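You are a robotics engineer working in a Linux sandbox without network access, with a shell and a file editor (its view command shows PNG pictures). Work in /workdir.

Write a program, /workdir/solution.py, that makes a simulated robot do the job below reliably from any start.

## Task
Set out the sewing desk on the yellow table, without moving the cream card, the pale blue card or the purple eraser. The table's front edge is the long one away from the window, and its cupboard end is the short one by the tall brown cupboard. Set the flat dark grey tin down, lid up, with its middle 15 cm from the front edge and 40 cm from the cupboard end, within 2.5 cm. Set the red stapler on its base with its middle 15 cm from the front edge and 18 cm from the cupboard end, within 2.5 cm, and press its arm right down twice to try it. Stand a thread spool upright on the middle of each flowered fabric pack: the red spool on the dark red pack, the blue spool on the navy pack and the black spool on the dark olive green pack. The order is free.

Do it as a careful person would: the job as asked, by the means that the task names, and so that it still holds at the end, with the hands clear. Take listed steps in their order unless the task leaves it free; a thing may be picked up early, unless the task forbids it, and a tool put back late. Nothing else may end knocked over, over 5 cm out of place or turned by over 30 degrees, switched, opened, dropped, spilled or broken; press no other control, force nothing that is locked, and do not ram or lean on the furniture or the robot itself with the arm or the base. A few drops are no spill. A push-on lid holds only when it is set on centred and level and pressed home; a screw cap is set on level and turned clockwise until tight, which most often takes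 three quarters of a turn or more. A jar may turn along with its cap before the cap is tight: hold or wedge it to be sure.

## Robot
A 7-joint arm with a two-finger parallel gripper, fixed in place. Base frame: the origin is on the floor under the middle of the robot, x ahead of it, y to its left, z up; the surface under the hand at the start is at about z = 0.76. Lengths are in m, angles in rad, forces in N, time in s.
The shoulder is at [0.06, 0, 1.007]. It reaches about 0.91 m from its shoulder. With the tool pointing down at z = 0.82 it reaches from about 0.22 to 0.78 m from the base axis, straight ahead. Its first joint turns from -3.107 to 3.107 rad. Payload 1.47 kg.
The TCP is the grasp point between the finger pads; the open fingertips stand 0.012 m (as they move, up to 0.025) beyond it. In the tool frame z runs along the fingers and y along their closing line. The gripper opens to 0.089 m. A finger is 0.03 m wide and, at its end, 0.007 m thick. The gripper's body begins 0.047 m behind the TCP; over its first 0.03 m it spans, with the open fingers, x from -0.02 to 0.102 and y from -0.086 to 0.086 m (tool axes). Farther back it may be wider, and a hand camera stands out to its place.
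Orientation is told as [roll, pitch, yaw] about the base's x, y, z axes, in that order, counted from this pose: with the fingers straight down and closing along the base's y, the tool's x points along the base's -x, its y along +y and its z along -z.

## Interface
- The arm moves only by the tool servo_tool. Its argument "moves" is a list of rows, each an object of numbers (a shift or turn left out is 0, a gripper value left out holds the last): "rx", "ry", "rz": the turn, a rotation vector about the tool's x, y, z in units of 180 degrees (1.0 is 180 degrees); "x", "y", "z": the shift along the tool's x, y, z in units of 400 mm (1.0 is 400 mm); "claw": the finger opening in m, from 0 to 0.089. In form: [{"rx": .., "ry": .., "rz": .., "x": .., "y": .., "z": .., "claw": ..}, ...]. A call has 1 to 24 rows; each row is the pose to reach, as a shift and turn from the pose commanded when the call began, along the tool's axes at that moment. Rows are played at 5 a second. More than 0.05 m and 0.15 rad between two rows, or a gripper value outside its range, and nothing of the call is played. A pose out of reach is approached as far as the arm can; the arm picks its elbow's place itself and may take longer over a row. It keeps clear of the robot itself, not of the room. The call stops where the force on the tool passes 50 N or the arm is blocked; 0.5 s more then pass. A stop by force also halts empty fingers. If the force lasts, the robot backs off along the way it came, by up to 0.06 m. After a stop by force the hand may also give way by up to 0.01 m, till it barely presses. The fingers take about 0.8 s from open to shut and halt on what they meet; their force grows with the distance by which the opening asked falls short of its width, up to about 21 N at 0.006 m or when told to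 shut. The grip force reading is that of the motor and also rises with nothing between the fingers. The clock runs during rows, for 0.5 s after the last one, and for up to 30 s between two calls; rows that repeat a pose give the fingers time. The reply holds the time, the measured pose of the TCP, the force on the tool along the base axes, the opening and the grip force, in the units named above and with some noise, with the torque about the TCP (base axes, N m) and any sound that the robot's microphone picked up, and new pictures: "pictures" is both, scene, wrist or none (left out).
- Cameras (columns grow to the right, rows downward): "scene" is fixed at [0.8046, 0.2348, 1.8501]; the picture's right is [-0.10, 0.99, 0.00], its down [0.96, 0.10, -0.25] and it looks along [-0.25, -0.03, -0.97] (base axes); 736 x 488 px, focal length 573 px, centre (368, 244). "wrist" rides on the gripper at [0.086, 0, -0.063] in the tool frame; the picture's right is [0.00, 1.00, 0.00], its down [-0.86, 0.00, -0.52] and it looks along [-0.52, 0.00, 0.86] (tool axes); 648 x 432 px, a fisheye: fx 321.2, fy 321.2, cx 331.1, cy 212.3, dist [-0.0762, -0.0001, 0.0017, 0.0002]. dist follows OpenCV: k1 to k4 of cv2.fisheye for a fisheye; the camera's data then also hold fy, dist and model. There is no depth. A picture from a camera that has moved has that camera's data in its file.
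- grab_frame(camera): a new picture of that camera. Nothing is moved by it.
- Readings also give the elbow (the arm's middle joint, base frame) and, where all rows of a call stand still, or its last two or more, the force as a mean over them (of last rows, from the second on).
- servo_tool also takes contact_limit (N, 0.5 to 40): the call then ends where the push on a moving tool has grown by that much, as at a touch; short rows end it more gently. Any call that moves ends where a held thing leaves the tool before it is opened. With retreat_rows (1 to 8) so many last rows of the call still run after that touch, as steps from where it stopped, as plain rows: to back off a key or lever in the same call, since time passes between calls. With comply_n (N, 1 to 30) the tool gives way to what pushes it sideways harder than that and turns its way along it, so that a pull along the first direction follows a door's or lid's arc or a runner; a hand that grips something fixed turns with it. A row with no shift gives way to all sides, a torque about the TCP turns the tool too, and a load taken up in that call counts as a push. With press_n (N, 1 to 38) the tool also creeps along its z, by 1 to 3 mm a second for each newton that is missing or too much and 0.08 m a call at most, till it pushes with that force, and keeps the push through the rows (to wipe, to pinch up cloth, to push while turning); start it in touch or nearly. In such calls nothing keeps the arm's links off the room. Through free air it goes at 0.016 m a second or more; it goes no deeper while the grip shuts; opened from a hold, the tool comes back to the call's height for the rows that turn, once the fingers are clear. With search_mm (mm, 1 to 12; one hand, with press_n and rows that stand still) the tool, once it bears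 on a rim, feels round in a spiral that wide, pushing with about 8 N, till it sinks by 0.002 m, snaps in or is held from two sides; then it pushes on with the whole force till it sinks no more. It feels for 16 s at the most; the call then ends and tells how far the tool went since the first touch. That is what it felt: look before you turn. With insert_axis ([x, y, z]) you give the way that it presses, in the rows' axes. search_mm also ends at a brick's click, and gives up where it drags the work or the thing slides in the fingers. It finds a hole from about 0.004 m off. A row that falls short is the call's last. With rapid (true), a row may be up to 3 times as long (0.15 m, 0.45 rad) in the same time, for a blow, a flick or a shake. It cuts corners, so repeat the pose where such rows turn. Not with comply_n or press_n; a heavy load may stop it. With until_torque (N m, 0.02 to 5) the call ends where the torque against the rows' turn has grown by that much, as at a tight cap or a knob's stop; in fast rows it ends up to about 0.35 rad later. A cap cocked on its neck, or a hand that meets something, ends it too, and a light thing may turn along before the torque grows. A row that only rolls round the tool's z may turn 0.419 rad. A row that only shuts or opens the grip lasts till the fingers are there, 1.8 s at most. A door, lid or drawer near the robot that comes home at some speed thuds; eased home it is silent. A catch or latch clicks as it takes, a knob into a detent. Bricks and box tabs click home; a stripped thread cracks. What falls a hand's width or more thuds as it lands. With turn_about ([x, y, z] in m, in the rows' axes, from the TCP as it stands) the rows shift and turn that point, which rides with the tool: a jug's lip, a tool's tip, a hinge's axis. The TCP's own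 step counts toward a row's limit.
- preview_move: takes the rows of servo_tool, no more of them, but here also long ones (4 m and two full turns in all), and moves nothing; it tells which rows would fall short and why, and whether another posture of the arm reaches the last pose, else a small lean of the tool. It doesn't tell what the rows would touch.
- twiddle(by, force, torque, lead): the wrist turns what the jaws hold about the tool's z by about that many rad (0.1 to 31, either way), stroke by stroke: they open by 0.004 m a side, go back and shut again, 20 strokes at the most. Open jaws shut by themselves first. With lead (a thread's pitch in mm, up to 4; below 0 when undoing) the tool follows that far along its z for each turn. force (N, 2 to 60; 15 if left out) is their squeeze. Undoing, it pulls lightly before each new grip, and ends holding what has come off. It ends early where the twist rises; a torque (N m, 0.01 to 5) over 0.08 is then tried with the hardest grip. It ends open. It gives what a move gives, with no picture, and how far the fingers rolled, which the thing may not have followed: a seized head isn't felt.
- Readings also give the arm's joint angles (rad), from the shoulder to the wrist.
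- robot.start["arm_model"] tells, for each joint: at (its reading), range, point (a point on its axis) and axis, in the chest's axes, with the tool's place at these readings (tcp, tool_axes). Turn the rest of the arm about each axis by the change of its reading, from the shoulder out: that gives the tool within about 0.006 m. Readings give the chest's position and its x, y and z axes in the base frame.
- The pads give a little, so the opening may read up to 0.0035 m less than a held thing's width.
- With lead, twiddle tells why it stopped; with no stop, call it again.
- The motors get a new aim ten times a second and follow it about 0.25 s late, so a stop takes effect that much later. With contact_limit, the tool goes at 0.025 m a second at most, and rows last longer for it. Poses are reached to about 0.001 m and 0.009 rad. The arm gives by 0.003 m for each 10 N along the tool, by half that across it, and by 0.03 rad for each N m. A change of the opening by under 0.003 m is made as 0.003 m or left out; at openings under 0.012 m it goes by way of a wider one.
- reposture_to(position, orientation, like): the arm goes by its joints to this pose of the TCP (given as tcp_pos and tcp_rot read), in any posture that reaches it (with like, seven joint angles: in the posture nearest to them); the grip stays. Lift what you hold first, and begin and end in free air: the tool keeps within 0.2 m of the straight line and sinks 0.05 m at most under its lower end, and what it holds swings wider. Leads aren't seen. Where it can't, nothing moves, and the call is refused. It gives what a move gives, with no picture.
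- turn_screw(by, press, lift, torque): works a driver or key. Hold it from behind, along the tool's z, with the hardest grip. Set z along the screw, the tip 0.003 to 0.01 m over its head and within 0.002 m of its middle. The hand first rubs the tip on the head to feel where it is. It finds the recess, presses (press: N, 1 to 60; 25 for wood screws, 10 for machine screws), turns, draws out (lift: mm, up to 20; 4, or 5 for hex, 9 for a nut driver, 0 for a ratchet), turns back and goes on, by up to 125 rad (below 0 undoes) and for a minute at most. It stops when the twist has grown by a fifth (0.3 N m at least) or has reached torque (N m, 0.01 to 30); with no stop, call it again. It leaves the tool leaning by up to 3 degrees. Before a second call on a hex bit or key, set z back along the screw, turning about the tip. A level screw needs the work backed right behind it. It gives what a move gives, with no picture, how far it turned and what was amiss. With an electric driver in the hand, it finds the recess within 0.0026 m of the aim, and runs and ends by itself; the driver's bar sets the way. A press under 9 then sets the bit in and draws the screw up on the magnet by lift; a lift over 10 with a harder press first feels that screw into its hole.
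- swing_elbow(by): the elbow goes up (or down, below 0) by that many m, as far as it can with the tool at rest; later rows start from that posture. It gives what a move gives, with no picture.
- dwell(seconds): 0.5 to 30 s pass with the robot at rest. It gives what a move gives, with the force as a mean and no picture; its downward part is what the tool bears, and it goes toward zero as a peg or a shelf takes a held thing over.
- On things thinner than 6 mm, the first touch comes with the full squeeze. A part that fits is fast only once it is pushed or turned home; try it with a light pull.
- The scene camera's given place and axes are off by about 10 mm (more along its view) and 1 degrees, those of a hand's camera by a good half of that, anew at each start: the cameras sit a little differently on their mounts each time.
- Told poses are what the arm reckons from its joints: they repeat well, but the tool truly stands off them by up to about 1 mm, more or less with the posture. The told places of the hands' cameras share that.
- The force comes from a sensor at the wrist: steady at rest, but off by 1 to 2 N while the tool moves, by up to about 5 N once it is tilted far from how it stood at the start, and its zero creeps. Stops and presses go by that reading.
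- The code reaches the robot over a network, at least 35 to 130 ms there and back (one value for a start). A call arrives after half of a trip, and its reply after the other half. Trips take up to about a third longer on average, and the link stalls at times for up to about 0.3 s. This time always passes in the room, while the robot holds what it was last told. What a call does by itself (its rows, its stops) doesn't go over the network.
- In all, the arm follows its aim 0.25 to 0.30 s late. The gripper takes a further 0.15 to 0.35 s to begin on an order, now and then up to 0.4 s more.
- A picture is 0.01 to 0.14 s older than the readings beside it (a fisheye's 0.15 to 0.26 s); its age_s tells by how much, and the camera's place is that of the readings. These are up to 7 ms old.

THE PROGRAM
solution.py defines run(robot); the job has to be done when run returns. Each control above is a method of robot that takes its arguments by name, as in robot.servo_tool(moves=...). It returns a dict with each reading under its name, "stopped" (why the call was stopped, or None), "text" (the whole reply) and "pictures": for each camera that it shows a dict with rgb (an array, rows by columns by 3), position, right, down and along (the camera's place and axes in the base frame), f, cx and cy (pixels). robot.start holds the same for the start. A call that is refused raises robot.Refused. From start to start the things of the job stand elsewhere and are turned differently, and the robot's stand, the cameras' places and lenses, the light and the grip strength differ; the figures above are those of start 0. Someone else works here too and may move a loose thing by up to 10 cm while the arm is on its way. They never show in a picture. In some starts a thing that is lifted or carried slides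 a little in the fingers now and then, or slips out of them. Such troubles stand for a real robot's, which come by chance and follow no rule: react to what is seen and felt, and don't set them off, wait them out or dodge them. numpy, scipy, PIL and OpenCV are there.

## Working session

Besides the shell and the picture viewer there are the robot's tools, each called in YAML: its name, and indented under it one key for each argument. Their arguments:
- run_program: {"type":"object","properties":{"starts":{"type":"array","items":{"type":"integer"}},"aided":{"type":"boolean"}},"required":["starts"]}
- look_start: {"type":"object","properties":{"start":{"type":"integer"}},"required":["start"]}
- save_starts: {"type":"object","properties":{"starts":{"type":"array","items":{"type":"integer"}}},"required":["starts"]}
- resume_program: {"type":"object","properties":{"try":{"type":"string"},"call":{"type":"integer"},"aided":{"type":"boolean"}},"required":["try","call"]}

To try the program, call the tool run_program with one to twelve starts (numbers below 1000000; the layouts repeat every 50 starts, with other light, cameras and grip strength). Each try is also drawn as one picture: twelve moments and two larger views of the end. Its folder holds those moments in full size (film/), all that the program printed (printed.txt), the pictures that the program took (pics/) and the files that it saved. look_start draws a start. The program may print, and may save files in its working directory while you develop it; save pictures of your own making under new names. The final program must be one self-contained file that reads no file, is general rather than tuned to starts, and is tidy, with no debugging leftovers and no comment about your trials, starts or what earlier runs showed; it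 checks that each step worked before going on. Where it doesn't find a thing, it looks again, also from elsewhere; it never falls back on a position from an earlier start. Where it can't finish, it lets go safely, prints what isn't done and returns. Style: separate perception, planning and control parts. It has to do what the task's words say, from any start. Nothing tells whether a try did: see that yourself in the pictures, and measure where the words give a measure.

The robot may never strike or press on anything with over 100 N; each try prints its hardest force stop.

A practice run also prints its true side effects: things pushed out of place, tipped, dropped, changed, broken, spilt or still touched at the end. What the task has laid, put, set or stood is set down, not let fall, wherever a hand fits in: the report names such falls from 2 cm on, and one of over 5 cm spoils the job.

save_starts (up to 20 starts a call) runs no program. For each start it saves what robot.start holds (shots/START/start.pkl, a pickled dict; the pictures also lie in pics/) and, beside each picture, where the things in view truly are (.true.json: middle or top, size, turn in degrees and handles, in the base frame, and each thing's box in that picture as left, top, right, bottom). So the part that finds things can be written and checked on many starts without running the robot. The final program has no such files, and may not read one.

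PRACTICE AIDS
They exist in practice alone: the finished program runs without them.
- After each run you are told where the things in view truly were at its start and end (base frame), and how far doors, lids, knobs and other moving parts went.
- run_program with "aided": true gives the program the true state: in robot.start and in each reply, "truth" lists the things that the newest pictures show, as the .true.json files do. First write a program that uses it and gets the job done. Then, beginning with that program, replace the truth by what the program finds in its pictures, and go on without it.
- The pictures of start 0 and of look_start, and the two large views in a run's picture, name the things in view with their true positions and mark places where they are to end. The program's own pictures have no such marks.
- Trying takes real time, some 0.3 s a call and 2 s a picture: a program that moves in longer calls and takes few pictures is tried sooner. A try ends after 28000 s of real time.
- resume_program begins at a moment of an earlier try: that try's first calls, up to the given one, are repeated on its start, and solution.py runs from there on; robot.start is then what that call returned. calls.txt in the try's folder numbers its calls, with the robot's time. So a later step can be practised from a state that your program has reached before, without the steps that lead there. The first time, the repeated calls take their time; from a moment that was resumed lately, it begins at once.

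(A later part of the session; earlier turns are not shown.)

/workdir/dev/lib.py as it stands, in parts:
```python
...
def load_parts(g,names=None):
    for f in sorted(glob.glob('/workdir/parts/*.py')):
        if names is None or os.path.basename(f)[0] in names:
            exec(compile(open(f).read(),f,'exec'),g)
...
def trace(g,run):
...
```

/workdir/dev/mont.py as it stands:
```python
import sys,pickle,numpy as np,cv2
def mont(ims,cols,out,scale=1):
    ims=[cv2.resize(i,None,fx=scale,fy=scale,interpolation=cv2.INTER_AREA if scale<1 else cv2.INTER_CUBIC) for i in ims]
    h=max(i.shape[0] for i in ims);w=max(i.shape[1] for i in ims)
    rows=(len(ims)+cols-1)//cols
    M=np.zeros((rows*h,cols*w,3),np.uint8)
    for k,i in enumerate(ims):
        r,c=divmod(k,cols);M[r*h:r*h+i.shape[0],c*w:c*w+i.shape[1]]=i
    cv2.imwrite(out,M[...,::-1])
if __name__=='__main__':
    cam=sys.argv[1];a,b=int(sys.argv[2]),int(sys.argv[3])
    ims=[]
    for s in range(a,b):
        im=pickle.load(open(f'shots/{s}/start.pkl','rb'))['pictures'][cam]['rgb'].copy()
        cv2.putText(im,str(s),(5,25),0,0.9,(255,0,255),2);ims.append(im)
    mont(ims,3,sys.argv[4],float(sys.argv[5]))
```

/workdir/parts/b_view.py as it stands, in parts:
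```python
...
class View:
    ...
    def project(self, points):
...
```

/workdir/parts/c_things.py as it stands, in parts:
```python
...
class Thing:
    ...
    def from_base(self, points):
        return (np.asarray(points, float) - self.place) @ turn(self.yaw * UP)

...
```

run_program:
  starts: [200,211,232,243,224,215,236,217,228,239]
  aided: true

```text
start 200: the program ran to its end; ended at 386 s after 222 calls; force stops 0; side effects: none; picture: runs/015_start200/film.png
truly, at the start (base frame, m): button tin middle [0.549, 0.485, 0.771], turned -55.0 degrees; yellow table top [0.45, 0.52, 0.76], turned -90.0 degrees; stapler middle [0.516, 0.131, 0.776], turned -70.0 degrees; stapler arm middle [0.517, 0.13, 0.801], turned to -0.0 degrees (shut 0.0, open 9.0); thread spool middle [0.55, -0.06, 0.781], turned -90.0 degrees; red fabric pack middle [0.775, -0.035, 0.766], turned -72.0 degrees; thread spool middle [0.664, 0.195, 0.781], turned -102.0 degrees; navy fabric pack middle [0.663, 0.032, 0.773], turned -85.0 degrees; thread spool middle [0.648, 0.265, 0.781], turned 0.0 degrees; olive fabric pack middle [0.815, 0.116, 0.766], turned -68.0 degrees; cream gift card middle [0.394, 0.358, 0.76], turned 120.0 degrees; blue gift card middle [0.342, 0.539, 0.76], turned 1.0 degrees; eraser middle [0.336, -0.061, 0.766], turned 163.0 degrees
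truly, at the end (base frame, m): button tin middle [0.442, 0.057, 0.771], turned -120.0 degrees; yellow table top [0.45, 0.52, 0.76], turned -90.0 degrees; stapler middle [0.439, -0.16, 0.776], turned -30.0 degrees; stapler arm middle [0.44, -0.16, 0.801], turned to -0.0 degrees (shut 0.0, open 9.0); thread spool middle [0.776, -0.036, 0.794], turned -175.0 degrees; red fabric pack middle [0.775, -0.035, 0.766], turned -72.0 degrees; thread spool middle [0.664, 0.033, 0.801], turned -120.0 degrees; navy fabric pack middle [0.663, 0.032, 0.773], turned -85.0 degrees; thread spool middle [0.815, 0.116, 0.794], turned -30.0 degrees; olive fabric pack middle [0.815, 0.116, 0.766], turned -68.0 degrees; cream gift card middle [0.394, 0.358, 0.76], turned 120.0 degrees; blue gift card middle [0.342, 0.539, 0.76], turned 1.0 degrees; eraser middle [0.336, -0.061, 0.766], turned 163.0 degrees; button tin lid middle [0.442, 0.057, 0.788], turned to -0.0 degrees (shut 0.0, open 110.0)
truly, parts that move: stapler arm turns from 0 (shut) to 9 (open) degrees: -0 at the start, -0 to 9 on the way, -0 at the end; button tin lid turns from 0 (shut) to 110 (open) degrees: -0 at the start, -0 to 0.8 on the way, -0 at the end
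undone []

start 211: the program crashed; ended at 61 s after 31 calls; force stops 0; side effects: spool tipped; picture: runs/015_start211/film.png
truly, at the start (base frame, m): button tin middle [0.375, 0.499, 0.771], turned -55.0 degrees; yellow table top [0.4, 0.52, 0.76], turned -90.0 degrees; stapler middle [0.335, 0.063, 0.776], turned -70.0 degrees; stapler arm middle [0.335, 0.062, 0.801], turned to -0.0 degrees (shut 0.0, open 9.0); thread spool middle [0.5, -0.06, 0.781], turned -90.0 degrees; red fabric pack middle [0.725, -0.035, 0.766], turned -72.0 degrees; thread spool middle [0.621, 0.274, 0.781], turned 93.0 degrees; navy fabric pack middle [0.613, 0.032, 0.773], turned -85.0 degrees; thread spool middle [0.779, 0.377, 0.781], turned 58.0 degrees; olive fabric pack middle [0.765, 0.116, 0.766], turned -68.0 degrees; cream gift card middle [0.528, 0.313, 0.76], turned -52.0 degrees; blue gift card middle [0.315, 0.665, 0.76], turned 166.0 degrees; eraser middle [0.281, -0.247, 0.766], turned -90.0 degrees; button tin lid middle [0.375, 0.499, 0.788], turned to -0.0 degrees (shut 0.0, open 110.0); pink sewing kit middle [0.727, 0.254, 0.764], turned -90.0 degrees
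truly, at the end (base frame, m): button tin middle [0.375, 0.499, 0.771], turned -55.0 degrees; yellow table top [0.4, 0.52, 0.76], turned -90.0 degrees; stapler middle [0.335, 0.063, 0.776], turned -70.0 degrees; stapler arm middle [0.335, 0.062, 0.801], turned to -0.0 degrees (shut 0.0, open 9.0); thread spool middle [0.5, -0.06, 0.781], turned -90.0 degrees; red fabric pack middle [0.725, -0.035, 0.766], turned -72.0 degrees; thread spool middle [0.616, 0.171, 0.774], turned 8.0 degrees; navy fabric pack middle [0.613, 0.032, 0.773], turned -85.0 degrees; thread spool middle [0.779, 0.377, 0.781], turned 58.0 degrees; olive fabric pack middle [0.765, 0.116, 0.766], turned -68.0 degrees; cream gift card middle [0.528, 0.313, 0.76], turned -52.0 degrees; blue gift card middle [0.315, 0.665, 0.76], turned 166.0 degrees; eraser middle [0.281, -0.247, 0.766], turned -90.0 degrees; yarn scrap middle [0.675, 0.147, 0.761], turned -90.0 degrees; pink sewing kit middle [0.727, 0.254, 0.764], turned -90.0 degrees; small feather pompom middle [0.872, -0.01, 0.782], turned -90.0 degrees
truly, parts that move: stapler arm turns from 0 (shut) to 9 (open) degrees: -0 at the start, -0 to -0 on the way, -0 at the end; button tin lid turns from 0 (shut) to 110 (open) degrees: -0 at the start, -0 to -0 on the way, -0 at the end
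Traceback (most recent call last):
  File "solution.py", line 1630, in run
    try: (_dev if '_dev' in globals() else _run)(spy)
         ~~~~~~~~~~~~~~~~~~~~~~~~~~~~~~~~~~~~~~~^^^^^
  File "solution.py", line 1653, in _dev
    job.mishaps.append(job.arm.pose.point); job.arm.withdraw()
                                            ~~~~~~~~~~~~~~~~^^
  File "solution.py", line 1614, in _w
    import sys; _ev(_J[0],'SURPRISE',str(sys.exc_info()[1])[:150],'holding',a.holding,'width',a.width); return _wd(a)
                                                                                                               ~~~^^^
  File "solution.py", line 1335, in withdraw
    self.grip(min(max(self.claw, self.width + 0.025), OPEN) if self.holding else self.claw)
    ~~~~~~~~~^^^^^^^^^^^^^^^^^^^^^^^^^^^^^^^^^^^^^^^^^^^^^^^^^^^^^^^^^^^^^^^^^^^^^^^^^^^^^^
  File "solution.py", line 1295, in grip
    self.rest()
    ~~~~~~~~~^^
  File "solution.py", line 1291, in rest
    self.play([self.aim] * 4)
    ~~~~~~~~~^^^^^^^^^^^^^^^^
  File "solution.py", line 1239, in play
    raise Surprise("it slipped out of the fingers")
<run_path>.Surprise: it slipped out of the fingers

start 232: the program ran to its end; ended at 749 s after 403 calls; force stops 0; side effects: spool tipped; picture: runs/015_start232/film.png
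truly, at the start (base frame, m): button tin middle [0.527, 0.372, 0.771], turned -55.0 degrees; yellow table top [0.4, 0.47, 0.76], turned -90.0 degrees; stapler middle [0.418, 0.119, 0.776], turned -70.0 degrees; stapler arm middle [0.419, 0.118, 0.801], turned to -0.0 degrees (shut 0.0, open 9.0); thread spool middle [0.494, -0.089, 0.781], turned 13.0 degrees; red fabric pack middle [0.725, -0.085, 0.766], turned -72.0 degrees; thread spool middle [0.578, 0.153, 0.781], turned 171.0 degrees; navy fabric pack middle [0.613, -0.018, 0.773], turned -85.0 degrees; thread spool middle [0.771, 0.299, 0.781], turned 1.0 degrees; olive fabric pack middle [0.765, 0.066, 0.766], turned -68.0 degrees; cream gift card middle [0.288, 0.221, 0.76], turned -107.0 degrees; blue gift card middle [0.295, 0.608, 0.76], turned 99.0 degrees; eraser middle [0.282, 0.04, 0.766], turned -122.0 degrees; colouring kit middle [0.663, -0.234, 0.891], turned -91.0 degrees; dream catcher kit middle [0.609, -0.264, 0.86], turned -90.0 degrees; scratch art kit middle [0.634, -0.268, 0.867], turned -91.0 degrees
truly, at the end (base frame, m): button tin middle [0.389, 0.014, 0.771], turned -15.0 degrees; yellow table top [0.4, 0.47, 0.76], turned -90.0 degrees; stapler middle [0.39, -0.21, 0.776], turned -45.0 degrees; stapler arm middle [0.391, -0.211, 0.801], turned to -0.0 degrees (shut 0.0, open 9.0); thread spool middle [0.726, -0.085, 0.794], turned 103.0 degrees; red fabric pack middle [0.725, -0.085, 0.766], turned -72.0 degrees; thread spool middle [0.61, -0.016, 0.801], turned 154.0 degrees; navy fabric pack middle [0.612, -0.018, 0.773], turned -85.0 degrees; thread spool middle [0.711, 0.006, 0.78], turned -84.0 degrees; olive fabric pack middle [0.765, 0.066, 0.766], turned -68.0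 degrees; cream gift card middle [0.288, 0.221, 0.76], turned -107.0 degrees; blue gift card middle [0.295, 0.608, 0.76], turned 99.0 degrees; eraser middle [0.282, 0.04, 0.766], turned -122.0 degrees; weighing bowl middle [0.585, 0.58, 0.783], turned -90.0 degrees; bead mug middle [0.72, 0.51, 0.807], turned -90.0 degrees
truly, parts that move: stapler arm turns from 0 (shut) to 9 (open) degrees: -0 at the start, -0 to 9 on the way, -0 at the end; button tin lid turns from 0 (shut) to 110 (open) degrees: -0 at the start, -0 to 1.6 on the way, -0 at the end; kitchen scale tare button slides from 0 (shut) to 2 (open) mm: -0 at the start, -0 to -0 on the way, -0 at the end
Looking again: the black spool is not where it should be
Looking again: the black spool is not where it should be
Looking again: the black spool is not where it should be
Looking again: the black spool is not where it should be
Looking again: the black spool is not where it should be
undone ['placing the black spool']

start 243: the program ran to its end; ended at 398 s after 219 calls; force stops 0; side effects: none; picture: runs/015_start243/film.png
truly, at the start (base frame, m): button tin middle [0.574, 0.421, 0.771], turned -55.0 degrees; yellow table top [0.45, 0.47, 0.76], turned -90.0 degrees; stapler middle [0.474, 0.185, 0.776], turned -70.0 degrees; stapler arm middle [0.475, 0.184, 0.801], turned to -0.0 degrees (shut 0.0, open 9.0); thread spool middle [0.569, -0.137, 0.781], turned 77.0 degrees; red fabric pack middle [0.775, -0.085, 0.766], turned -72.0 degrees; thread spool middle [0.619, 0.158, 0.781], turned 176.0 degrees; navy fabric pack middle [0.663, -0.018, 0.773], turned -85.0 degrees; thread spool middle [0.657, 0.243, 0.781], turned 8.0 degrees; olive fabric pack middle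 [0.815, 0.066, 0.766], turned -68.0 degrees; cream gift card middle [0.332, 0.21, 0.76], turned 130.0 degrees; blue gift card middle [0.495, 0.639, 0.76], turned 125.0 degrees; eraser middle [0.339, -0.209, 0.766], turned -22.0 degrees
truly, at the end (base frame, m): button tin middle [0.44, 0.008, 0.771], turned -165.0 degrees; yellow table top [0.45, 0.47, 0.76], turned -90.0 degrees; stapler middle [0.441, -0.209, 0.776], turned -45.0 degrees; stapler arm middle [0.442, -0.21, 0.801], turned to -0.0 degrees (shut 0.0, open 9.0); thread spool middle [0.777, -0.086, 0.794], turned 107.0 degrees; red fabric pack middle [0.775, -0.085, 0.766], turned -72.0 degrees; thread spool middle [0.664, -0.018, 0.801], turned -144.0 degrees; navy fabric pack middle [0.662, -0.018, 0.773], turned -85.0 degrees; thread spool middle [0.817, 0.067, 0.794], turned -6.0 degrees; olive fabric pack middle [0.815, 0.066, 0.766], turned -68.0 degrees; cream gift card middle [0.332, 0.21, 0.76], turned 130.0 degrees; blue gift card middle [0.495, 0.639, 0.76], turned 125.0 degrees; eraser middle [0.339, -0.209, 0.766], turned -22.0 degrees; button tin lid middle [0.44, 0.008, 0.788], turned to 0.0 degrees (shut 0.0, open 110.0)
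truly, parts that move: stapler arm turns from 0 (shut) to 9 (open) degrees: -0 at the start, -0 to 9 on the way, -0 at the end; button tin lid turns from 0 (shut) to 110 (open) degrees: -0 at the start, -0 to 1.2 on the way, 0 at the end
undone []

start 224: the program ran to its end; ended at 733 s after 381 calls; force stops 0; side effects: spool tipped; thread spool was let fall 4 cm into its place; picture: runs/015_start224/film.png
truly, at the start (base frame, m): button tin middle [0.584, 0.473, 0.771], turned -55.0 degrees; yellow table top [0.45, 0.52, 0.76], turned -90.0 degrees; stapler middle [0.481, 0.153, 0.776], turned -70.0 degrees; stapler arm middle [0.482, 0.152, 0.801], turned to -0.0 degrees (shut 0.0, open 9.0); thread spool middle [0.59, -0.117, 0.781], turned -101.0 degrees; red fabric pack middle [0.775, -0.035, 0.766], turned -72.0 degrees; thread spool middle [0.675, 0.25, 0.781], turned -103.0 degrees; navy fabric pack middle [0.663, 0.032, 0.773], turned -85.0 degrees; thread spool middle [0.793, 0.343, 0.781], turned 13.0 degrees; olive fabric pack middle [0.815, 0.116, 0.766], turned -68.0 degrees; cream gift card middle [0.379, 0.439, 0.76], turned -111.0 degrees; blue gift card middle [0.45, 0.627, 0.76], turned -128.0 degrees; eraser middle [0.417, -0.206, 0.766], turned 147.0 degrees; dream catcher kit middle [0.659, -0.214, 0.86], turned -90.0 degrees; colouring kit middle [0.713, -0.184, 0.891], turned -91.0 degrees; scratch art kit middle [0.684, -0.218, 0.867], turned -91.0 degrees
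truly, at the end (base frame, m): button tin middle [0.444, 0.058, 0.771], turned -120.0 degrees; yellow table top [0.45, 0.52, 0.76], turned -90.0 degrees; stapler middle [0.441, -0.154, 0.776], turned -15.0 degrees; stapler arm middle [0.442, -0.154, 0.801], turned to -0.0 degrees (shut 0.0, open 9.0); thread spool middle [0.583, 0.002, 0.783], turned 62.0 degrees; red fabric pack middle [0.775, -0.035, 0.766], turned -72.0 degrees; thread spool middle [0.663, 0.033, 0.801], turned -118.0 degrees; navy fabric pack middle [0.663, 0.032, 0.773], turned -85.0 degrees; thread spool middle [0.817, 0.116, 0.794], turned -2.0 degrees; olive fabric pack middle [0.815, 0.116, 0.766], turned -68.0 degrees; cream gift card middle [0.379, 0.439, 0.76], turned -111.0 degrees; blue gift card middle [0.45, 0.627, 0.76], turned -128.0 degrees; eraser middle [0.417, -0.206, 0.766], turned 147.0 degrees; weighing bowl middle [0.635, 0.63, 0.783], turned -90.0 degrees; bead mug middle [0.77, 0.56, 0.807], turned -90.0 degrees
truly, parts that move: stapler arm turns from 0 (shut) to 9 (open) degrees: -0 at the start, -0 to 9 on the way, -0 at the end; button tin lid turns from 0 (shut) to 110 (open) degrees: -0 at the start, -0 to 1.3 on the way, -0 at the end; kitchen scale tare button slides from 0 (shut) to 2 (open) mm: -0 at the start, -0 to -0 on the way, -0 at the end
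Looking again: the red spool is not where it should be
Looking again: the red spool is not where it should be
Looking again: the red spool is not where it should be
Looking again: the red spool is not where it should be
Looking again: the red spool is not where it should be
undone ['placing the red spool']

start 215: the program ran to its end; ended at 399 s after 223 calls; force stops 0; side effects: none; picture: runs/015_start215/film.png
truly, at the start (base frame, m): button tin middle [0.506, 0.336, 0.771], turned -55.0 degrees; yellow table top [0.4, 0.57, 0.76], turned -90.0 degrees; stapler middle [0.309, 0.142, 0.776], turned -70.0 degrees; stapler arm middle [0.31, 0.141, 0.801], turned to -0.0 degrees (shut 0.0, open 9.0); thread spool middle [0.523, -0.036, 0.781], turned 98.0 degrees; red fabric pack middle [0.725, 0.015, 0.766], turned -72.0 degrees; thread spool middle [0.609, 0.264, 0.781], turned -83.0 degrees; navy fabric pack middle [0.613, 0.082, 0.773], turned -85.0 degrees; thread spool middle [0.671, 0.41, 0.781], turned 77.0 degrees; olive fabric pack middle [0.765, 0.166, 0.766], turned -68.0 degrees; cream gift card middle [0.314, 0.331, 0.76], turned 26.0 degrees; blue gift card middle [0.495, 0.487, 0.76], turned 166.0 degrees; eraser middle [0.348, -0.044, 0.766], turned -49.0 degrees; dream catcher kit middle [0.609, -0.164, 0.86], turned -90.0 degrees; scratch art kit middle [0.634, -0.168, 0.867], turned -91.0 degrees; colouring kit middle [0.663, -0.134, 0.891], turned -91.0 degrees
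truly, at the end (base frame, m): yellow table top [0.4, 0.57, 0.76], turned -90.0 degrees; stapler middle [0.392, -0.11, 0.776], turned -150.0 degrees; stapler arm middle [0.391, -0.11, 0.801], turned to -0.0 degrees (shut 0.0, open 9.0); thread spool middle [0.727, 0.015, 0.794], turned 128.0 degrees; red fabric pack middle [0.725, 0.015, 0.766], turned -72.0 degrees; thread spool middle [0.611, 0.084, 0.801], turned -79.0 degrees; navy fabric pack middle [0.613, 0.082, 0.773], turned -85.0 degrees; thread spool middle [0.767, 0.167, 0.794], turned 62.0 degrees; olive fabric pack middle [0.765, 0.166, 0.766], turned -68.0 degrees; cream gift card middle [0.314, 0.331, 0.76], turned 26.0 degrees; blue gift card middle [0.495, 0.487, 0.76], turned 166.0 degrees; eraser middle [0.348, -0.044, 0.766], turned -49.0 degrees; button tin lid middle [0.389, 0.114, 0.788], turned to -0.0 degrees (shut 0.0, open 110.0)
truly, parts that move: stapler arm turns from 0 (shut) to 9 (open) degrees: -0 at the start, -0 to 9 on the way, -0 at the end; button tin lid turns from 0 (shut) to 110 (open) degrees: -0 at the start, -0 to 0.9 on the way, -0 at the end; kitchen scale tare button slides from 0 (shut) to 2 (open) mm: -0 at the start, -0 to -0 on the way, -0 at the end
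undone []

start 236: the program ran to its end; ended at 426 s after 251 calls; force stops 0; side effects: none; picture: runs/015_start236/film.png
truly, at the start (base frame, m): button tin middle [0.543, 0.326, 0.771], turned -55.0 degrees; yellow table top [0.4, 0.52, 0.76], turned -90.0 degrees; stapler middle [0.436, 0.099, 0.776], turned -70.0 degrees; stapler arm middle [0.437, 0.098, 0.801], turned to -0.0 degrees (shut 0.0, open 9.0); thread spool middle [0.489, -0.052, 0.781], turned -56.0 degrees; red fabric pack middle [0.725, -0.035, 0.766], turned -72.0 degrees; thread spool middle [0.547, 0.187, 0.781], turned 143.0 degrees; navy fabric pack middle [0.613, 0.032, 0.773], turned -85.0 degrees; thread spool middle [0.731, 0.396, 0.781], turned 117.0 degrees; olive fabric pack middle [0.765, 0.116, 0.766], turned -68.0 degrees; cream gift card middle [0.286, 0.224, 0.76], turned -90.0 degrees; blue gift card middle [0.33, 0.43, 0.76], turned 25.0 degrees; eraser middle [0.279, -0.222, 0.766], turned -22.0 degrees; dream catcher kit middle [0.609, -0.214, 0.86], turned -90.0 degrees; colouring kit middle [0.663, -0.184, 0.891], turned -91.0 degrees; scratch art kit middle [0.634, -0.218, 0.867], turned -91.0 degrees
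truly, at the end (base frame, m): yellow table top [0.4, 0.52, 0.76], turned -90.0 degrees; stapler middle [0.388, -0.157, 0.776], turned -30.0 degrees; stapler arm middle [0.389, -0.158, 0.801], turned to -0.0 degrees (shut 0.0, open 9.0); thread spool middle [0.726, -0.035, 0.794], turned 20.0 degrees; red fabric pack middle [0.725, -0.035, 0.766], turned -72.0 degrees; thread spool middle [0.612, 0.034, 0.801], turned 124.0 degrees; navy fabric pack middle [0.613, 0.032, 0.773], turned -85.0 degrees; thread spool middle [0.767, 0.117, 0.794], turned 102.0 degrees; olive fabric pack middle [0.765, 0.116, 0.766], turned -68.0 degrees; cream gift card middle [0.286, 0.224, 0.76], turned -90.0 degrees; blue gift card middle [0.33, 0.43, 0.76], turned 25.0 degrees; eraser middle [0.279, -0.222, 0.766], turned -22.0 degrees; button tin lid middle [0.389, 0.063, 0.788], turned to -0.0 degrees (shut 0.0, open 110.0)
truly, parts that move: stapler arm turns from 0 (shut) to 9 (open) degrees: -0 at the start, -0 to 9 on the way, -0 at the end; button tin lid turns from 0 (shut) to 110 (open) degrees: -0 at the start, -0 to 1 on the way, -0 at the end; kitchen scale tare button slides from 0 (shut) to 2 (open) mm: -0 at the start, -0 to -0 on the way, -0 at the end
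Looking again: the stapler is not where it should be
undone []

start 217: the program ran to its end; ended at 392 s after 227 calls; force stops 0; side effects: none; picture: runs/015_start217/film.png
truly, at the start (base frame, m): button tin middle [0.47, 0.187, 0.771], turned -55.0 degrees; yellow table top [0.45, 0.52, 0.76], turned -90.0 degrees; stapler middle [0.436, 0.025, 0.776], turned -70.0 degrees; stapler arm middle [0.436, 0.024, 0.801], turned to -0.0 degrees (shut 0.0, open 9.0); thread spool middle [0.55, -0.06, 0.781], turned -90.0 degrees; red fabric pack middle [0.775, -0.035, 0.766], turned -72.0 degrees; thread spool middle [0.597, 0.183, 0.781], turned 14.0 degrees; navy fabric pack middle [0.663, 0.032, 0.773], turned -85.0 degrees; thread spool middle [0.682, 0.387, 0.781], turned 20.0 degrees; olive fabric pack middle [0.815, 0.117, 0.766], turned -68.0 degrees; cream gift card middle [0.406, 0.428, 0.76], turned 6.0 degrees; blue gift card middle [0.446, 0.553, 0.76], turned 19.0 degrees; eraser middle [0.56, -0.17, 0.766], turned -31.0 degrees; button tin lid middle [0.47, 0.187, 0.788], turned to -0.0 degrees (shut 0.0, open 110.0)
truly, at the end (base frame, m): button tin middle [0.44, 0.062, 0.771], turned 0.0 degrees; yellow table top [0.45, 0.52, 0.76], turned -90.0 degrees; stapler middle [0.438, -0.157, 0.776], turned -45.0 degrees; stapler arm middle [0.439, -0.158, 0.801], turned to -0.0 degrees (shut 0.0, open 9.0); thread spool middle [0.777, -0.037, 0.794], turned -30.0 degrees; red fabric pack middle [0.775, -0.035, 0.766], turned -72.0 degrees; thread spool middle [0.664, 0.033, 0.801], turned -6.0 degrees; navy fabric pack middle [0.663, 0.032, 0.773], turned -85.0 degrees; thread spool middle [0.817, 0.116, 0.794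], turned 4.0 degrees; olive fabric pack middle [0.815, 0.117, 0.766], turned -68.0 degrees; cream gift card middle [0.406, 0.428, 0.76], turned 6.0 degrees; blue gift card middle [0.446, 0.553, 0.76], turned 19.0 degrees; eraser middle [0.56, -0.17, 0.766], turned -31.0 degrees; button tin lid middle [0.44, 0.062, 0.788], turned to -0.0 degrees (shut 0.0, open 110.0)
truly, parts that move: stapler arm turns from 0 (shut) to 9 (open) degrees: -0 at the start, -0 to 9 on the way, -0 at the end; button tin lid turns from 0 (shut) to 110 (open) degrees: -0 at the start, -0 to 2 on the way, -0 at the end; kitchen scale tare button slides from 0 (shut) to 2 (open) mm: -0 at the start, -0 to -0 on the way, -0 at the end
undone []

start 228: the program ran to its end; ended at 751 s after 389 calls; force stops 0; side effects: spool tipped; picture: runs/015_start228/film.png
truly, at the start (base frame, m): button tin middle [0.446, 0.357, 0.771], turned -55.0 degrees; yellow table top [0.45, 0.57, 0.76], turned -90.0 degrees; stapler middle [0.482, 0.174, 0.776], turned -70.0 degrees; stapler arm middle [0.483, 0.173, 0.801], turned to -0.0 degrees (shut 0.0, open 9.0); thread spool middle [0.551, -0.031, 0.781], turned -105.0 degrees; red fabric pack middle [0.775, 0.015, 0.766], turned -72.0 degrees; thread spool middle [0.619, 0.295, 0.781], turned -175.0 degrees; navy fabric pack middle [0.663, 0.082, 0.773], turned -85.0 degrees; thread spool middle [0.701, 0.449, 0.781], turned 74.0 degrees; olive fabric pack middle [0.815, 0.166, 0.766], turned -68.0 degrees; cream gift card middle [0.363, 0.238, 0.76], turned -179.0 degrees; blue gift card middle [0.426, 0.581, 0.76], turned 74.0 degrees; eraser middle [0.317, -0.023, 0.766], turned 86.0 degrees; dream catcher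 kit middle [0.659, -0.164, 0.86], turned -90.0 degrees; scratch art kit middle [0.684, -0.168, 0.867], turned -91.0 degrees; colouring kit middle [0.713, -0.134, 0.891], turned -91.0 degrees
truly, at the end (base frame, m): button tin middle [0.441, 0.107, 0.771], turned -150.0 degrees; yellow table top [0.45, 0.57, 0.76], turned -90.0 degrees; stapler middle [0.44, -0.112, 0.776], turned -135.0 degrees; stapler arm middle [0.439, -0.113, 0.801], turned to -0.0 degrees (shut 0.0, open 9.0); thread spool middle [0.776, 0.014, 0.794], turned -45.0 degrees; red fabric pack middle [0.775, 0.015, 0.766], turned -72.0 degrees; thread spool middle [0.662, 0.083, 0.801], turned 153.0 degrees; navy fabric pack middle [0.663, 0.082, 0.773], turned -85.0 degrees; thread spool middle [0.747, 0.343, 0.778], turned 30.0 degrees; olive fabric pack middle [0.815, 0.166, 0.766], turned -68.0 degrees; cream gift card middle [0.363, 0.238, 0.76], turned -179.0 degrees; blue gift card middle [0.426, 0.581, 0.76], turned 74.0 degrees; eraser middle [0.317, -0.023, 0.766], turned 86.0 degrees; weighing bowl middle [0.635, 0.68, 0.783], turned -90.0 degrees; bead mug middle [0.77, 0.61, 0.807], turned -90.0 degrees
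truly, parts that move: stapler arm turns from 0 (shut) to 9 (open) degrees: -0 at the start, -0 to 9 on the way, -0 at the end; button tin lid turns from 0 (shut) to 110 (open) degrees: -0 at the start, -0 to 1.4 on the way, 0 at the end; kitchen scale tare button slides from 0 (shut) to 2 (open) mm: -0 at the start, -0 to -0 on the way, -0 at the end
Looking again: it slipped out of the fingers
Looking again: the arm did not get through: the arm fell short
Looking again: the arm did not get through: the arm fell short
Looking again: the arm did not get through: the arm fell short
Looking again: the arm did not get through: the arm fell short
undone ['placing the black spool']

start 239: the program ran to its end; ended at 477 s after 262 calls; force stops 0; side effects: none; picture: runs/015_start239/film.png
truly, at the start (base frame, m): button tin middle [0.503, 0.455, 0.771], turned -55.0 degrees; yellow table top [0.4, 0.57, 0.76], turned -90.0 degrees; stapler middle [0.442, 0.163, 0.776], turned -70.0 degrees; stapler arm middle [0.442, 0.162, 0.801], turned to -0.0 degrees (shut 0.0, open 9.0); thread spool middle [0.485, 0.005, 0.781], turned 73.0 degrees; red fabric pack middle [0.725, 0.015, 0.766], turned -72.0 degrees; thread spool middle [0.56, 0.293, 0.781], turned -34.0 degrees; navy fabric pack middle [0.613, 0.082, 0.773], turned -85.0 degrees; thread spool middle [0.522, 0.349, 0.781], turned 140.0 degrees; olive fabric pack middle [0.765, 0.167, 0.766], turned -68.0 degrees; cream gift card middle [0.314, 0.441, 0.76], turned -64.0 degrees; blue gift card middle [0.41, 0.599, 0.76], turned 106.0 degrees; eraser middle [0.351, -0.11, 0.766], turned 97.0 degrees; dream catcher kit middle [0.609, -0.164, 0.86], turned -90.0 degrees; colouring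 kit middle [0.663, -0.134, 0.891], turned -91.0 degrees; scratch art kit middle [0.634, -0.168, 0.867], turned -91.0 degrees
truly, at the end (base frame, m): button tin middle [0.394, 0.108, 0.771], turned -150.0 degrees; yellow table top [0.4, 0.57, 0.76], turned -90.0 degrees; stapler middle [0.407, -0.103, 0.776], turned 120.0 degrees; stapler arm middle [0.406, -0.101, 0.801], turned to -0.0 degrees (shut 0.0, open 9.0); thread spool middle [0.727, 0.013, 0.794], turned 57.0 degrees; red fabric pack middle [0.725, 0.015, 0.766], turned -72.0 degrees; thread spool middle [0.613, 0.082, 0.801], turned -68.0 degrees; navy fabric pack middle [0.613, 0.082, 0.773], turned -85.0 degrees; thread spool middle [0.768, 0.166, 0.794], turned 80.0 degrees; olive fabric pack middle [0.765, 0.167, 0.766], turned -68.0 degrees; cream gift card middle [0.314, 0.441, 0.76], turned -64.0 degrees; blue gift card middle [0.41, 0.599, 0.76], turned 106.0 degrees; eraser middle [0.351, -0.11, 0.766], turned 97.0 degrees; button tin lid middle [0.394, 0.108, 0.788], turned to -0.0 degrees (shut 0.0, open 110.0)
truly, parts that move: stapler arm turns from 0 (shut) to 9 (open) degrees: -0 at the start, -0 to 9 on the way, -0 at the end; button tin lid turns from 0 (shut) to 110 (open) degrees: -0 at the start, -0 to 0.9 on the way, -0 at the end
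Looking again: it slipped out of the fingers
undone []
```

```bash
cd /workdir && for s in 200 243 215 232 224 228 239 236 211; do echo "== $s"; grep -h 'HOOK\|hook\|SURP\|LOOK\|stop\|raised' runs/015_start$s/events.txt | cut -c1-200 | sed 's/tinn.*olik[^ ]*//; s/redk[^ ]*//; s/navk[^ ]*//; s/olik[^ ]*//' | head -9;  grep -h -A3 'TRANSFER' runs/015_start$s/events.txt | grep -A3 'tilt -0.[45]' | head -8; done
```

```text
== 200
[30] LOOK pic 9   blal:358,606,0 redl:260,280,1 blul:374,536,-1
[30] HOOK /workdir/runs/015_start200 red spool 0.0 1
[68] SURPRISE None holding False width 0.0884
[104] LOOK pic 21    blal:358,606,0 redl:277,300,1 blul:374,536,0
[386] LOOK pic 62 star:150,179,0   blal:526,457,14 redl:487,305,14 blul:373,375,20
== 243
[32] LOOK pic 9   blal:368,634,0 redl:279,253,0 blul:329,548,0
[32] HOOK /workdir/runs/015_start243 blue spool 1.0 1
[71] SURPRISE None holding False width 0.0888
[111] LOOK pic 21   blal:368,634,0 redl:279,253,1 blul:373,379,20
[398] LOOK pic 62   blal:528,458,13 redl:487,305,14 blul:373,374,20
== 215
[32] LOOK pic 9   blal:431,700,1 redl:283,254,0 blul:369,554,1
[32] HOOK /workdir/runs/015_start215 black spool 0.0 1
[73] SURPRISE None holding False width 0.0889
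[110] LOOK pic 21   blal:423,680,0 redl:283,253,-1 blul:369,554,1
[399] LOOK pic 62   blal:527,457,13 redl:487,306,13 blul:370,376,19
== 232
[30] LOOK pic 9    blal:531,688,0 redl:255,301,0 blul:338,542,-1
[30] HOOK /workdir/runs/015_start232 black spool 1.0 1
[71] SURPRISE None holding False width 0.0889
[106] LOOK pic 21    redl:255,301,0 blul:338,542,0 blalL:469,396,10
[328] SURPRISE the black spool is not where it should be holding False width 0.0539
[365] LOOK pic 59 star:150,180,0    redl:486,305,13 blul:370,375,19 blalL:470,396,9
[387] SURPRISE the black spool is not where it should be holding False width 0.0539
[457] LOOK pic 78 star:150,180,0    redl:486,305,13 blul:370,375,19 blalL:470,397,9
[485] SURPRISE the black spool is not where it should be holding False width 0.0539
[311] TRANSFER black spool cost 37.9 reh 0.0 tilt -0.55 twist 2.9 -1.4 goal off 137
[324]   sight black spool pic 47 moved 9.6 q 0.31
[328]   sight black spool pic 49 moved 0.0 q 0.27
[328] SURPRISE the black spool is not where it should be holding False width 0.0539
--
[365] TRANSFER black spool cost 38.0 reh 0.3 tilt -0.55 twist 2.9 -1.0 goal off 136
[382]   sight black spool pic 59 moved 12.1 q 0.30
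[387]   sight black spool pic 61 moved 20.9 q 0.30
== 224
[32] LOOK pic 9    blal:502,684,1 redl:299,223,0 blul:384,591,0
[32] HOOK /workdir/runs/015_start224 red spool 0.6 1
[69] SURPRISE None holding False width 0.0888
[107] LOOK pic 21    blal:502,684,0 blul:385,591,0 redlL:292,342,8
[336] SURPRISE the red spool is not where it should be holding False width 0.0536
[371] LOOK pic 57    blal:526,457,13 blul:372,375,20 redlL:291,343,9
[386] SURPRISE the red spool is not where it should be holding False width 0.0536
[457] LOOK pic 74    erar:127,132,0 blal:527,457,12 blul:371,375,19 redlL:291,343,10
[480] SURPRISE the red spool is not where it should be holding False width 0.0536
[326] TRANSFER red spool cost 27.4 reh 5.3 tilt -0.4 twist -0.3 -1.4 goal off 229
[336]   sight red spool pic 47 moved 0.0 q 0.00
[336] SURPRISE the red spool is not where it should be holding False width 0.0536
[371] LOOK pic 57 tinn:153,398,0 star:151,185,0 erar:127,132,0 olik:525,457,-3 redk:485,305,-1 navk:372,373,6 blal:526,457,13 blul:372,375,20 redlL:291,343,9
[371] TRANSFER red spool cost 27.6 reh 5.2 tilt -0.4 twist -0.3 -1.4 goal off 229
[386]   sight red spool pic 57 moved 0.0 q -0.04
[386] SURPRISE the red spool is not where it should be holding False width 0.0536
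[457] LOOK pic 74 tinn:153,398,0 star:150,186,0 olik:526,457,-3 redk:484,306,0 navk:372,373,6 erar:127,132,0 blal:527,457,12 blul:371,375,19 redlL:291,343,10
== 228
[30] LOOK pic 9   blal:411,739,0 redl:262,259,0 blul:329,585,0
[30] HOOK /workdir/runs/015_start228 stapler 0.3 2
[70] SURPRISE None holding False width 0.0887
[105] LOOK pic 21   blal:411,739,-1 redl:262,259,0 blul:329,585,0
[301]    call 166 stop: stopped in row 9: the held thing left the tool; the commanded pose is now the measured one z=0.8331
[301] SURPRISE it slipped out of the fingers holding False width 0.0
[337] LOOK pic 53   redl:486,305,13 blul:329,585,0 blalL:457,633,6
[395] SURPRISE the arm did not get through: the arm fell short holding False width 0.0541
[467] LOOK pic 75    redl:486,305,14 blul:372,375,19 blalL:456,633,6
[383] TRANSFER black spool cost 91.8 reh 48.7 tilt -0.4 twist -1.7 -0.9 goal off 238
[395] SURPRISE the arm did not get through: the arm fell short holding False width 0.0541
[467] LOOK pic 75 tinn:152,396,0 star:150,179,0 erar:27,266,0 olik:526,456,-3 redk:486,305,1 navk:372,372,5 redl:486,305,14 blul:372,375,19 blalL:456,633,6
[467] TRANSFER black spool cost 88.3 reh 45.7 tilt -0.4 twist -1.7 -0.5 goal off 239
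[491] SURPRISE the arm did not get through: the arm fell short holding False width 0.0541
[562] LOOK pic 91 tinn:152,396,0 star:151,179,0 erar:27,266,0 olik:527,456,-4 redk:486,305,1 navk:372,372,6 redl:486,303,12 blul:372,375,19 blalL:456,633,6
[562] TRANSFER black spool cost 89.0 reh 46.3 tilt -0.4 twist -1.7 -0.9 goal off 239
[585] SURPRISE the arm did not get through: the arm fell short holding False width 0.0541
== 239
[31] LOOK pic 9    blal:282,639,0 redl:245,295,0 blul:319,583,-1
[31] HOOK /workdir/runs/015_start239 tin 0.3 2
[74] SURPRISE None holding False width 0.0883
[109] LOOK pic 21   blal:281,639,0 redl:244,295,0 blul:320,583,1
[181]    call 93 stop: stopped in row 9: the held thing left the tool; the commanded pose is now the measured one z=0.8245
[181] SURPRISE it slipped out of the fingers holding False width 0.0
[216] LOOK pic 39   blal:281,639,0 redl:487,303,12 blul:320,583,0
[477] LOOK pic 76  erar:111,178,0  blal:528,456,12 redl:487,302,12 blul:373,374,19
== 236
[32] LOOK pic 9   blal:491,737,0 redl:249,288,-1 blul:307,527,0
[32] HOOK /workdir/runs/015_start236 stapler 0.5 0
[67] SURPRISE None holding False width 0.0887
[101] LOOK pic 21   blal:491,737,0 redl:250,288,0 blul:307,527,0
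[161] SURPRISE the stapler is not where it should be holding False width 0.0639
[195] LOOK pic 37   blal:491,736,1 redl:486,306,13 blul:307,528,-1
[426] LOOK pic 72 star:148,182,0   blal:527,457,14 redl:486,306,13 blul:372,376,19
== 211
[30] LOOK pic 9   blal:540,717,0 redl:261,280,1 blul:382,615,0
[30] HOOK /workdir/runs/015_start211 blue spool 0.5 1
[60]    call 30 stop: stopped in row 11: the held thing left the tool; the commanded pose is now the measured on z=0.8271
[60] hook surprise it slipped out of the fingers
[60] SURPRISE None holding False width 0.0036
[61]    call 31 stop: stopped in row 2: the held thing left the tool; the commanded pose is now the measured one z=0.8272
    import sys; _ev(_J[0],'SURPRISE',str(sys.exc_info()[1])[:150],'holding',a.holding,'width',a.width); return _wd(a)
```

```bash
cd /workdir && cat > dev/t4.py <<'E'
import sys;sys.path.insert(0,'/workdir/dev')
from lib import *
load_parts(globals(),'abcd')
ims=[]
for run,idx in (('015_start232',(14,47,49)),('015_start224',(14,47,57)),('015_start228',(46,48,49))):
    L,T,V,TH,looks,calls=trace(globals(),run)
    for i in idx:
        t=[t for t in L[i]['truth'] if t['name']=='thread spool' and t['tilt']>20]
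        print(run,i,[(np.round(T.from_base(x['centre'])*1000),x['yaw'],x['tilt'],x['size']) for x in t])
        im=cv2.imdecode(L[i]['pic']['rgb'],1).copy(); v=V(i)
        if t:
            c=v.project(np.array(t[0]['centre'])).astype(int).clip(100,[v.size[0]-100,v.size[1]-100]); im=cv2.resize(im[c[1]-100:c[1]+100,c[0]-100:c[0]+100],(400,400))
        else: im=cv2.resize(im,(400,400))
        ims.append(im)
    print([ (n,round(np.degrees(t.yaw))) for n,t in TH(len(looks)-1).items() if t.shape.lying])
mont(ims,3,'/workdir/dev/m.png',1)
E
python3 dev/t4.py
```

```text
015_start232 14 [(array([471., 395.,  20.]), -83.0, 109, [0.028, 0.028, 0.043])]
015_start232 47 [(array([471., 395.,  20.]), -84.0, 109, [0.028, 0.028, 0.043])]
015_start232 49 [(array([471., 395.,  20.]), -84.0, 109, [0.028, 0.028, 0.043])]
[('black spool', 160)]
015_start224 14 [(array([291., 342.,  23.]), 63.0, 121, [0.028, 0.028, 0.043])]
015_start224 47 [(array([291., 343.,  23.]), 62.0, 123, [0.028, 0.028, 0.043])]
015_start224 57 [(array([291., 343.,  23.]), 62.0, 123, [0.028, 0.028, 0.043])]
[('red spool', 160)]
015_start228 46 [(array([457., 634.,  18.]), 30.0, 77, [0.028, 0.028, 0.043])]
015_start228 48 [(array([457., 634.,  18.]), 30.0, 77, [0.028, 0.028, 0.043])]
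015_start228 49 [(array([457., 634.,  18.]), 30.0, 77, [0.028, 0.028, 0.043])]
[('black spool', 109)]
```

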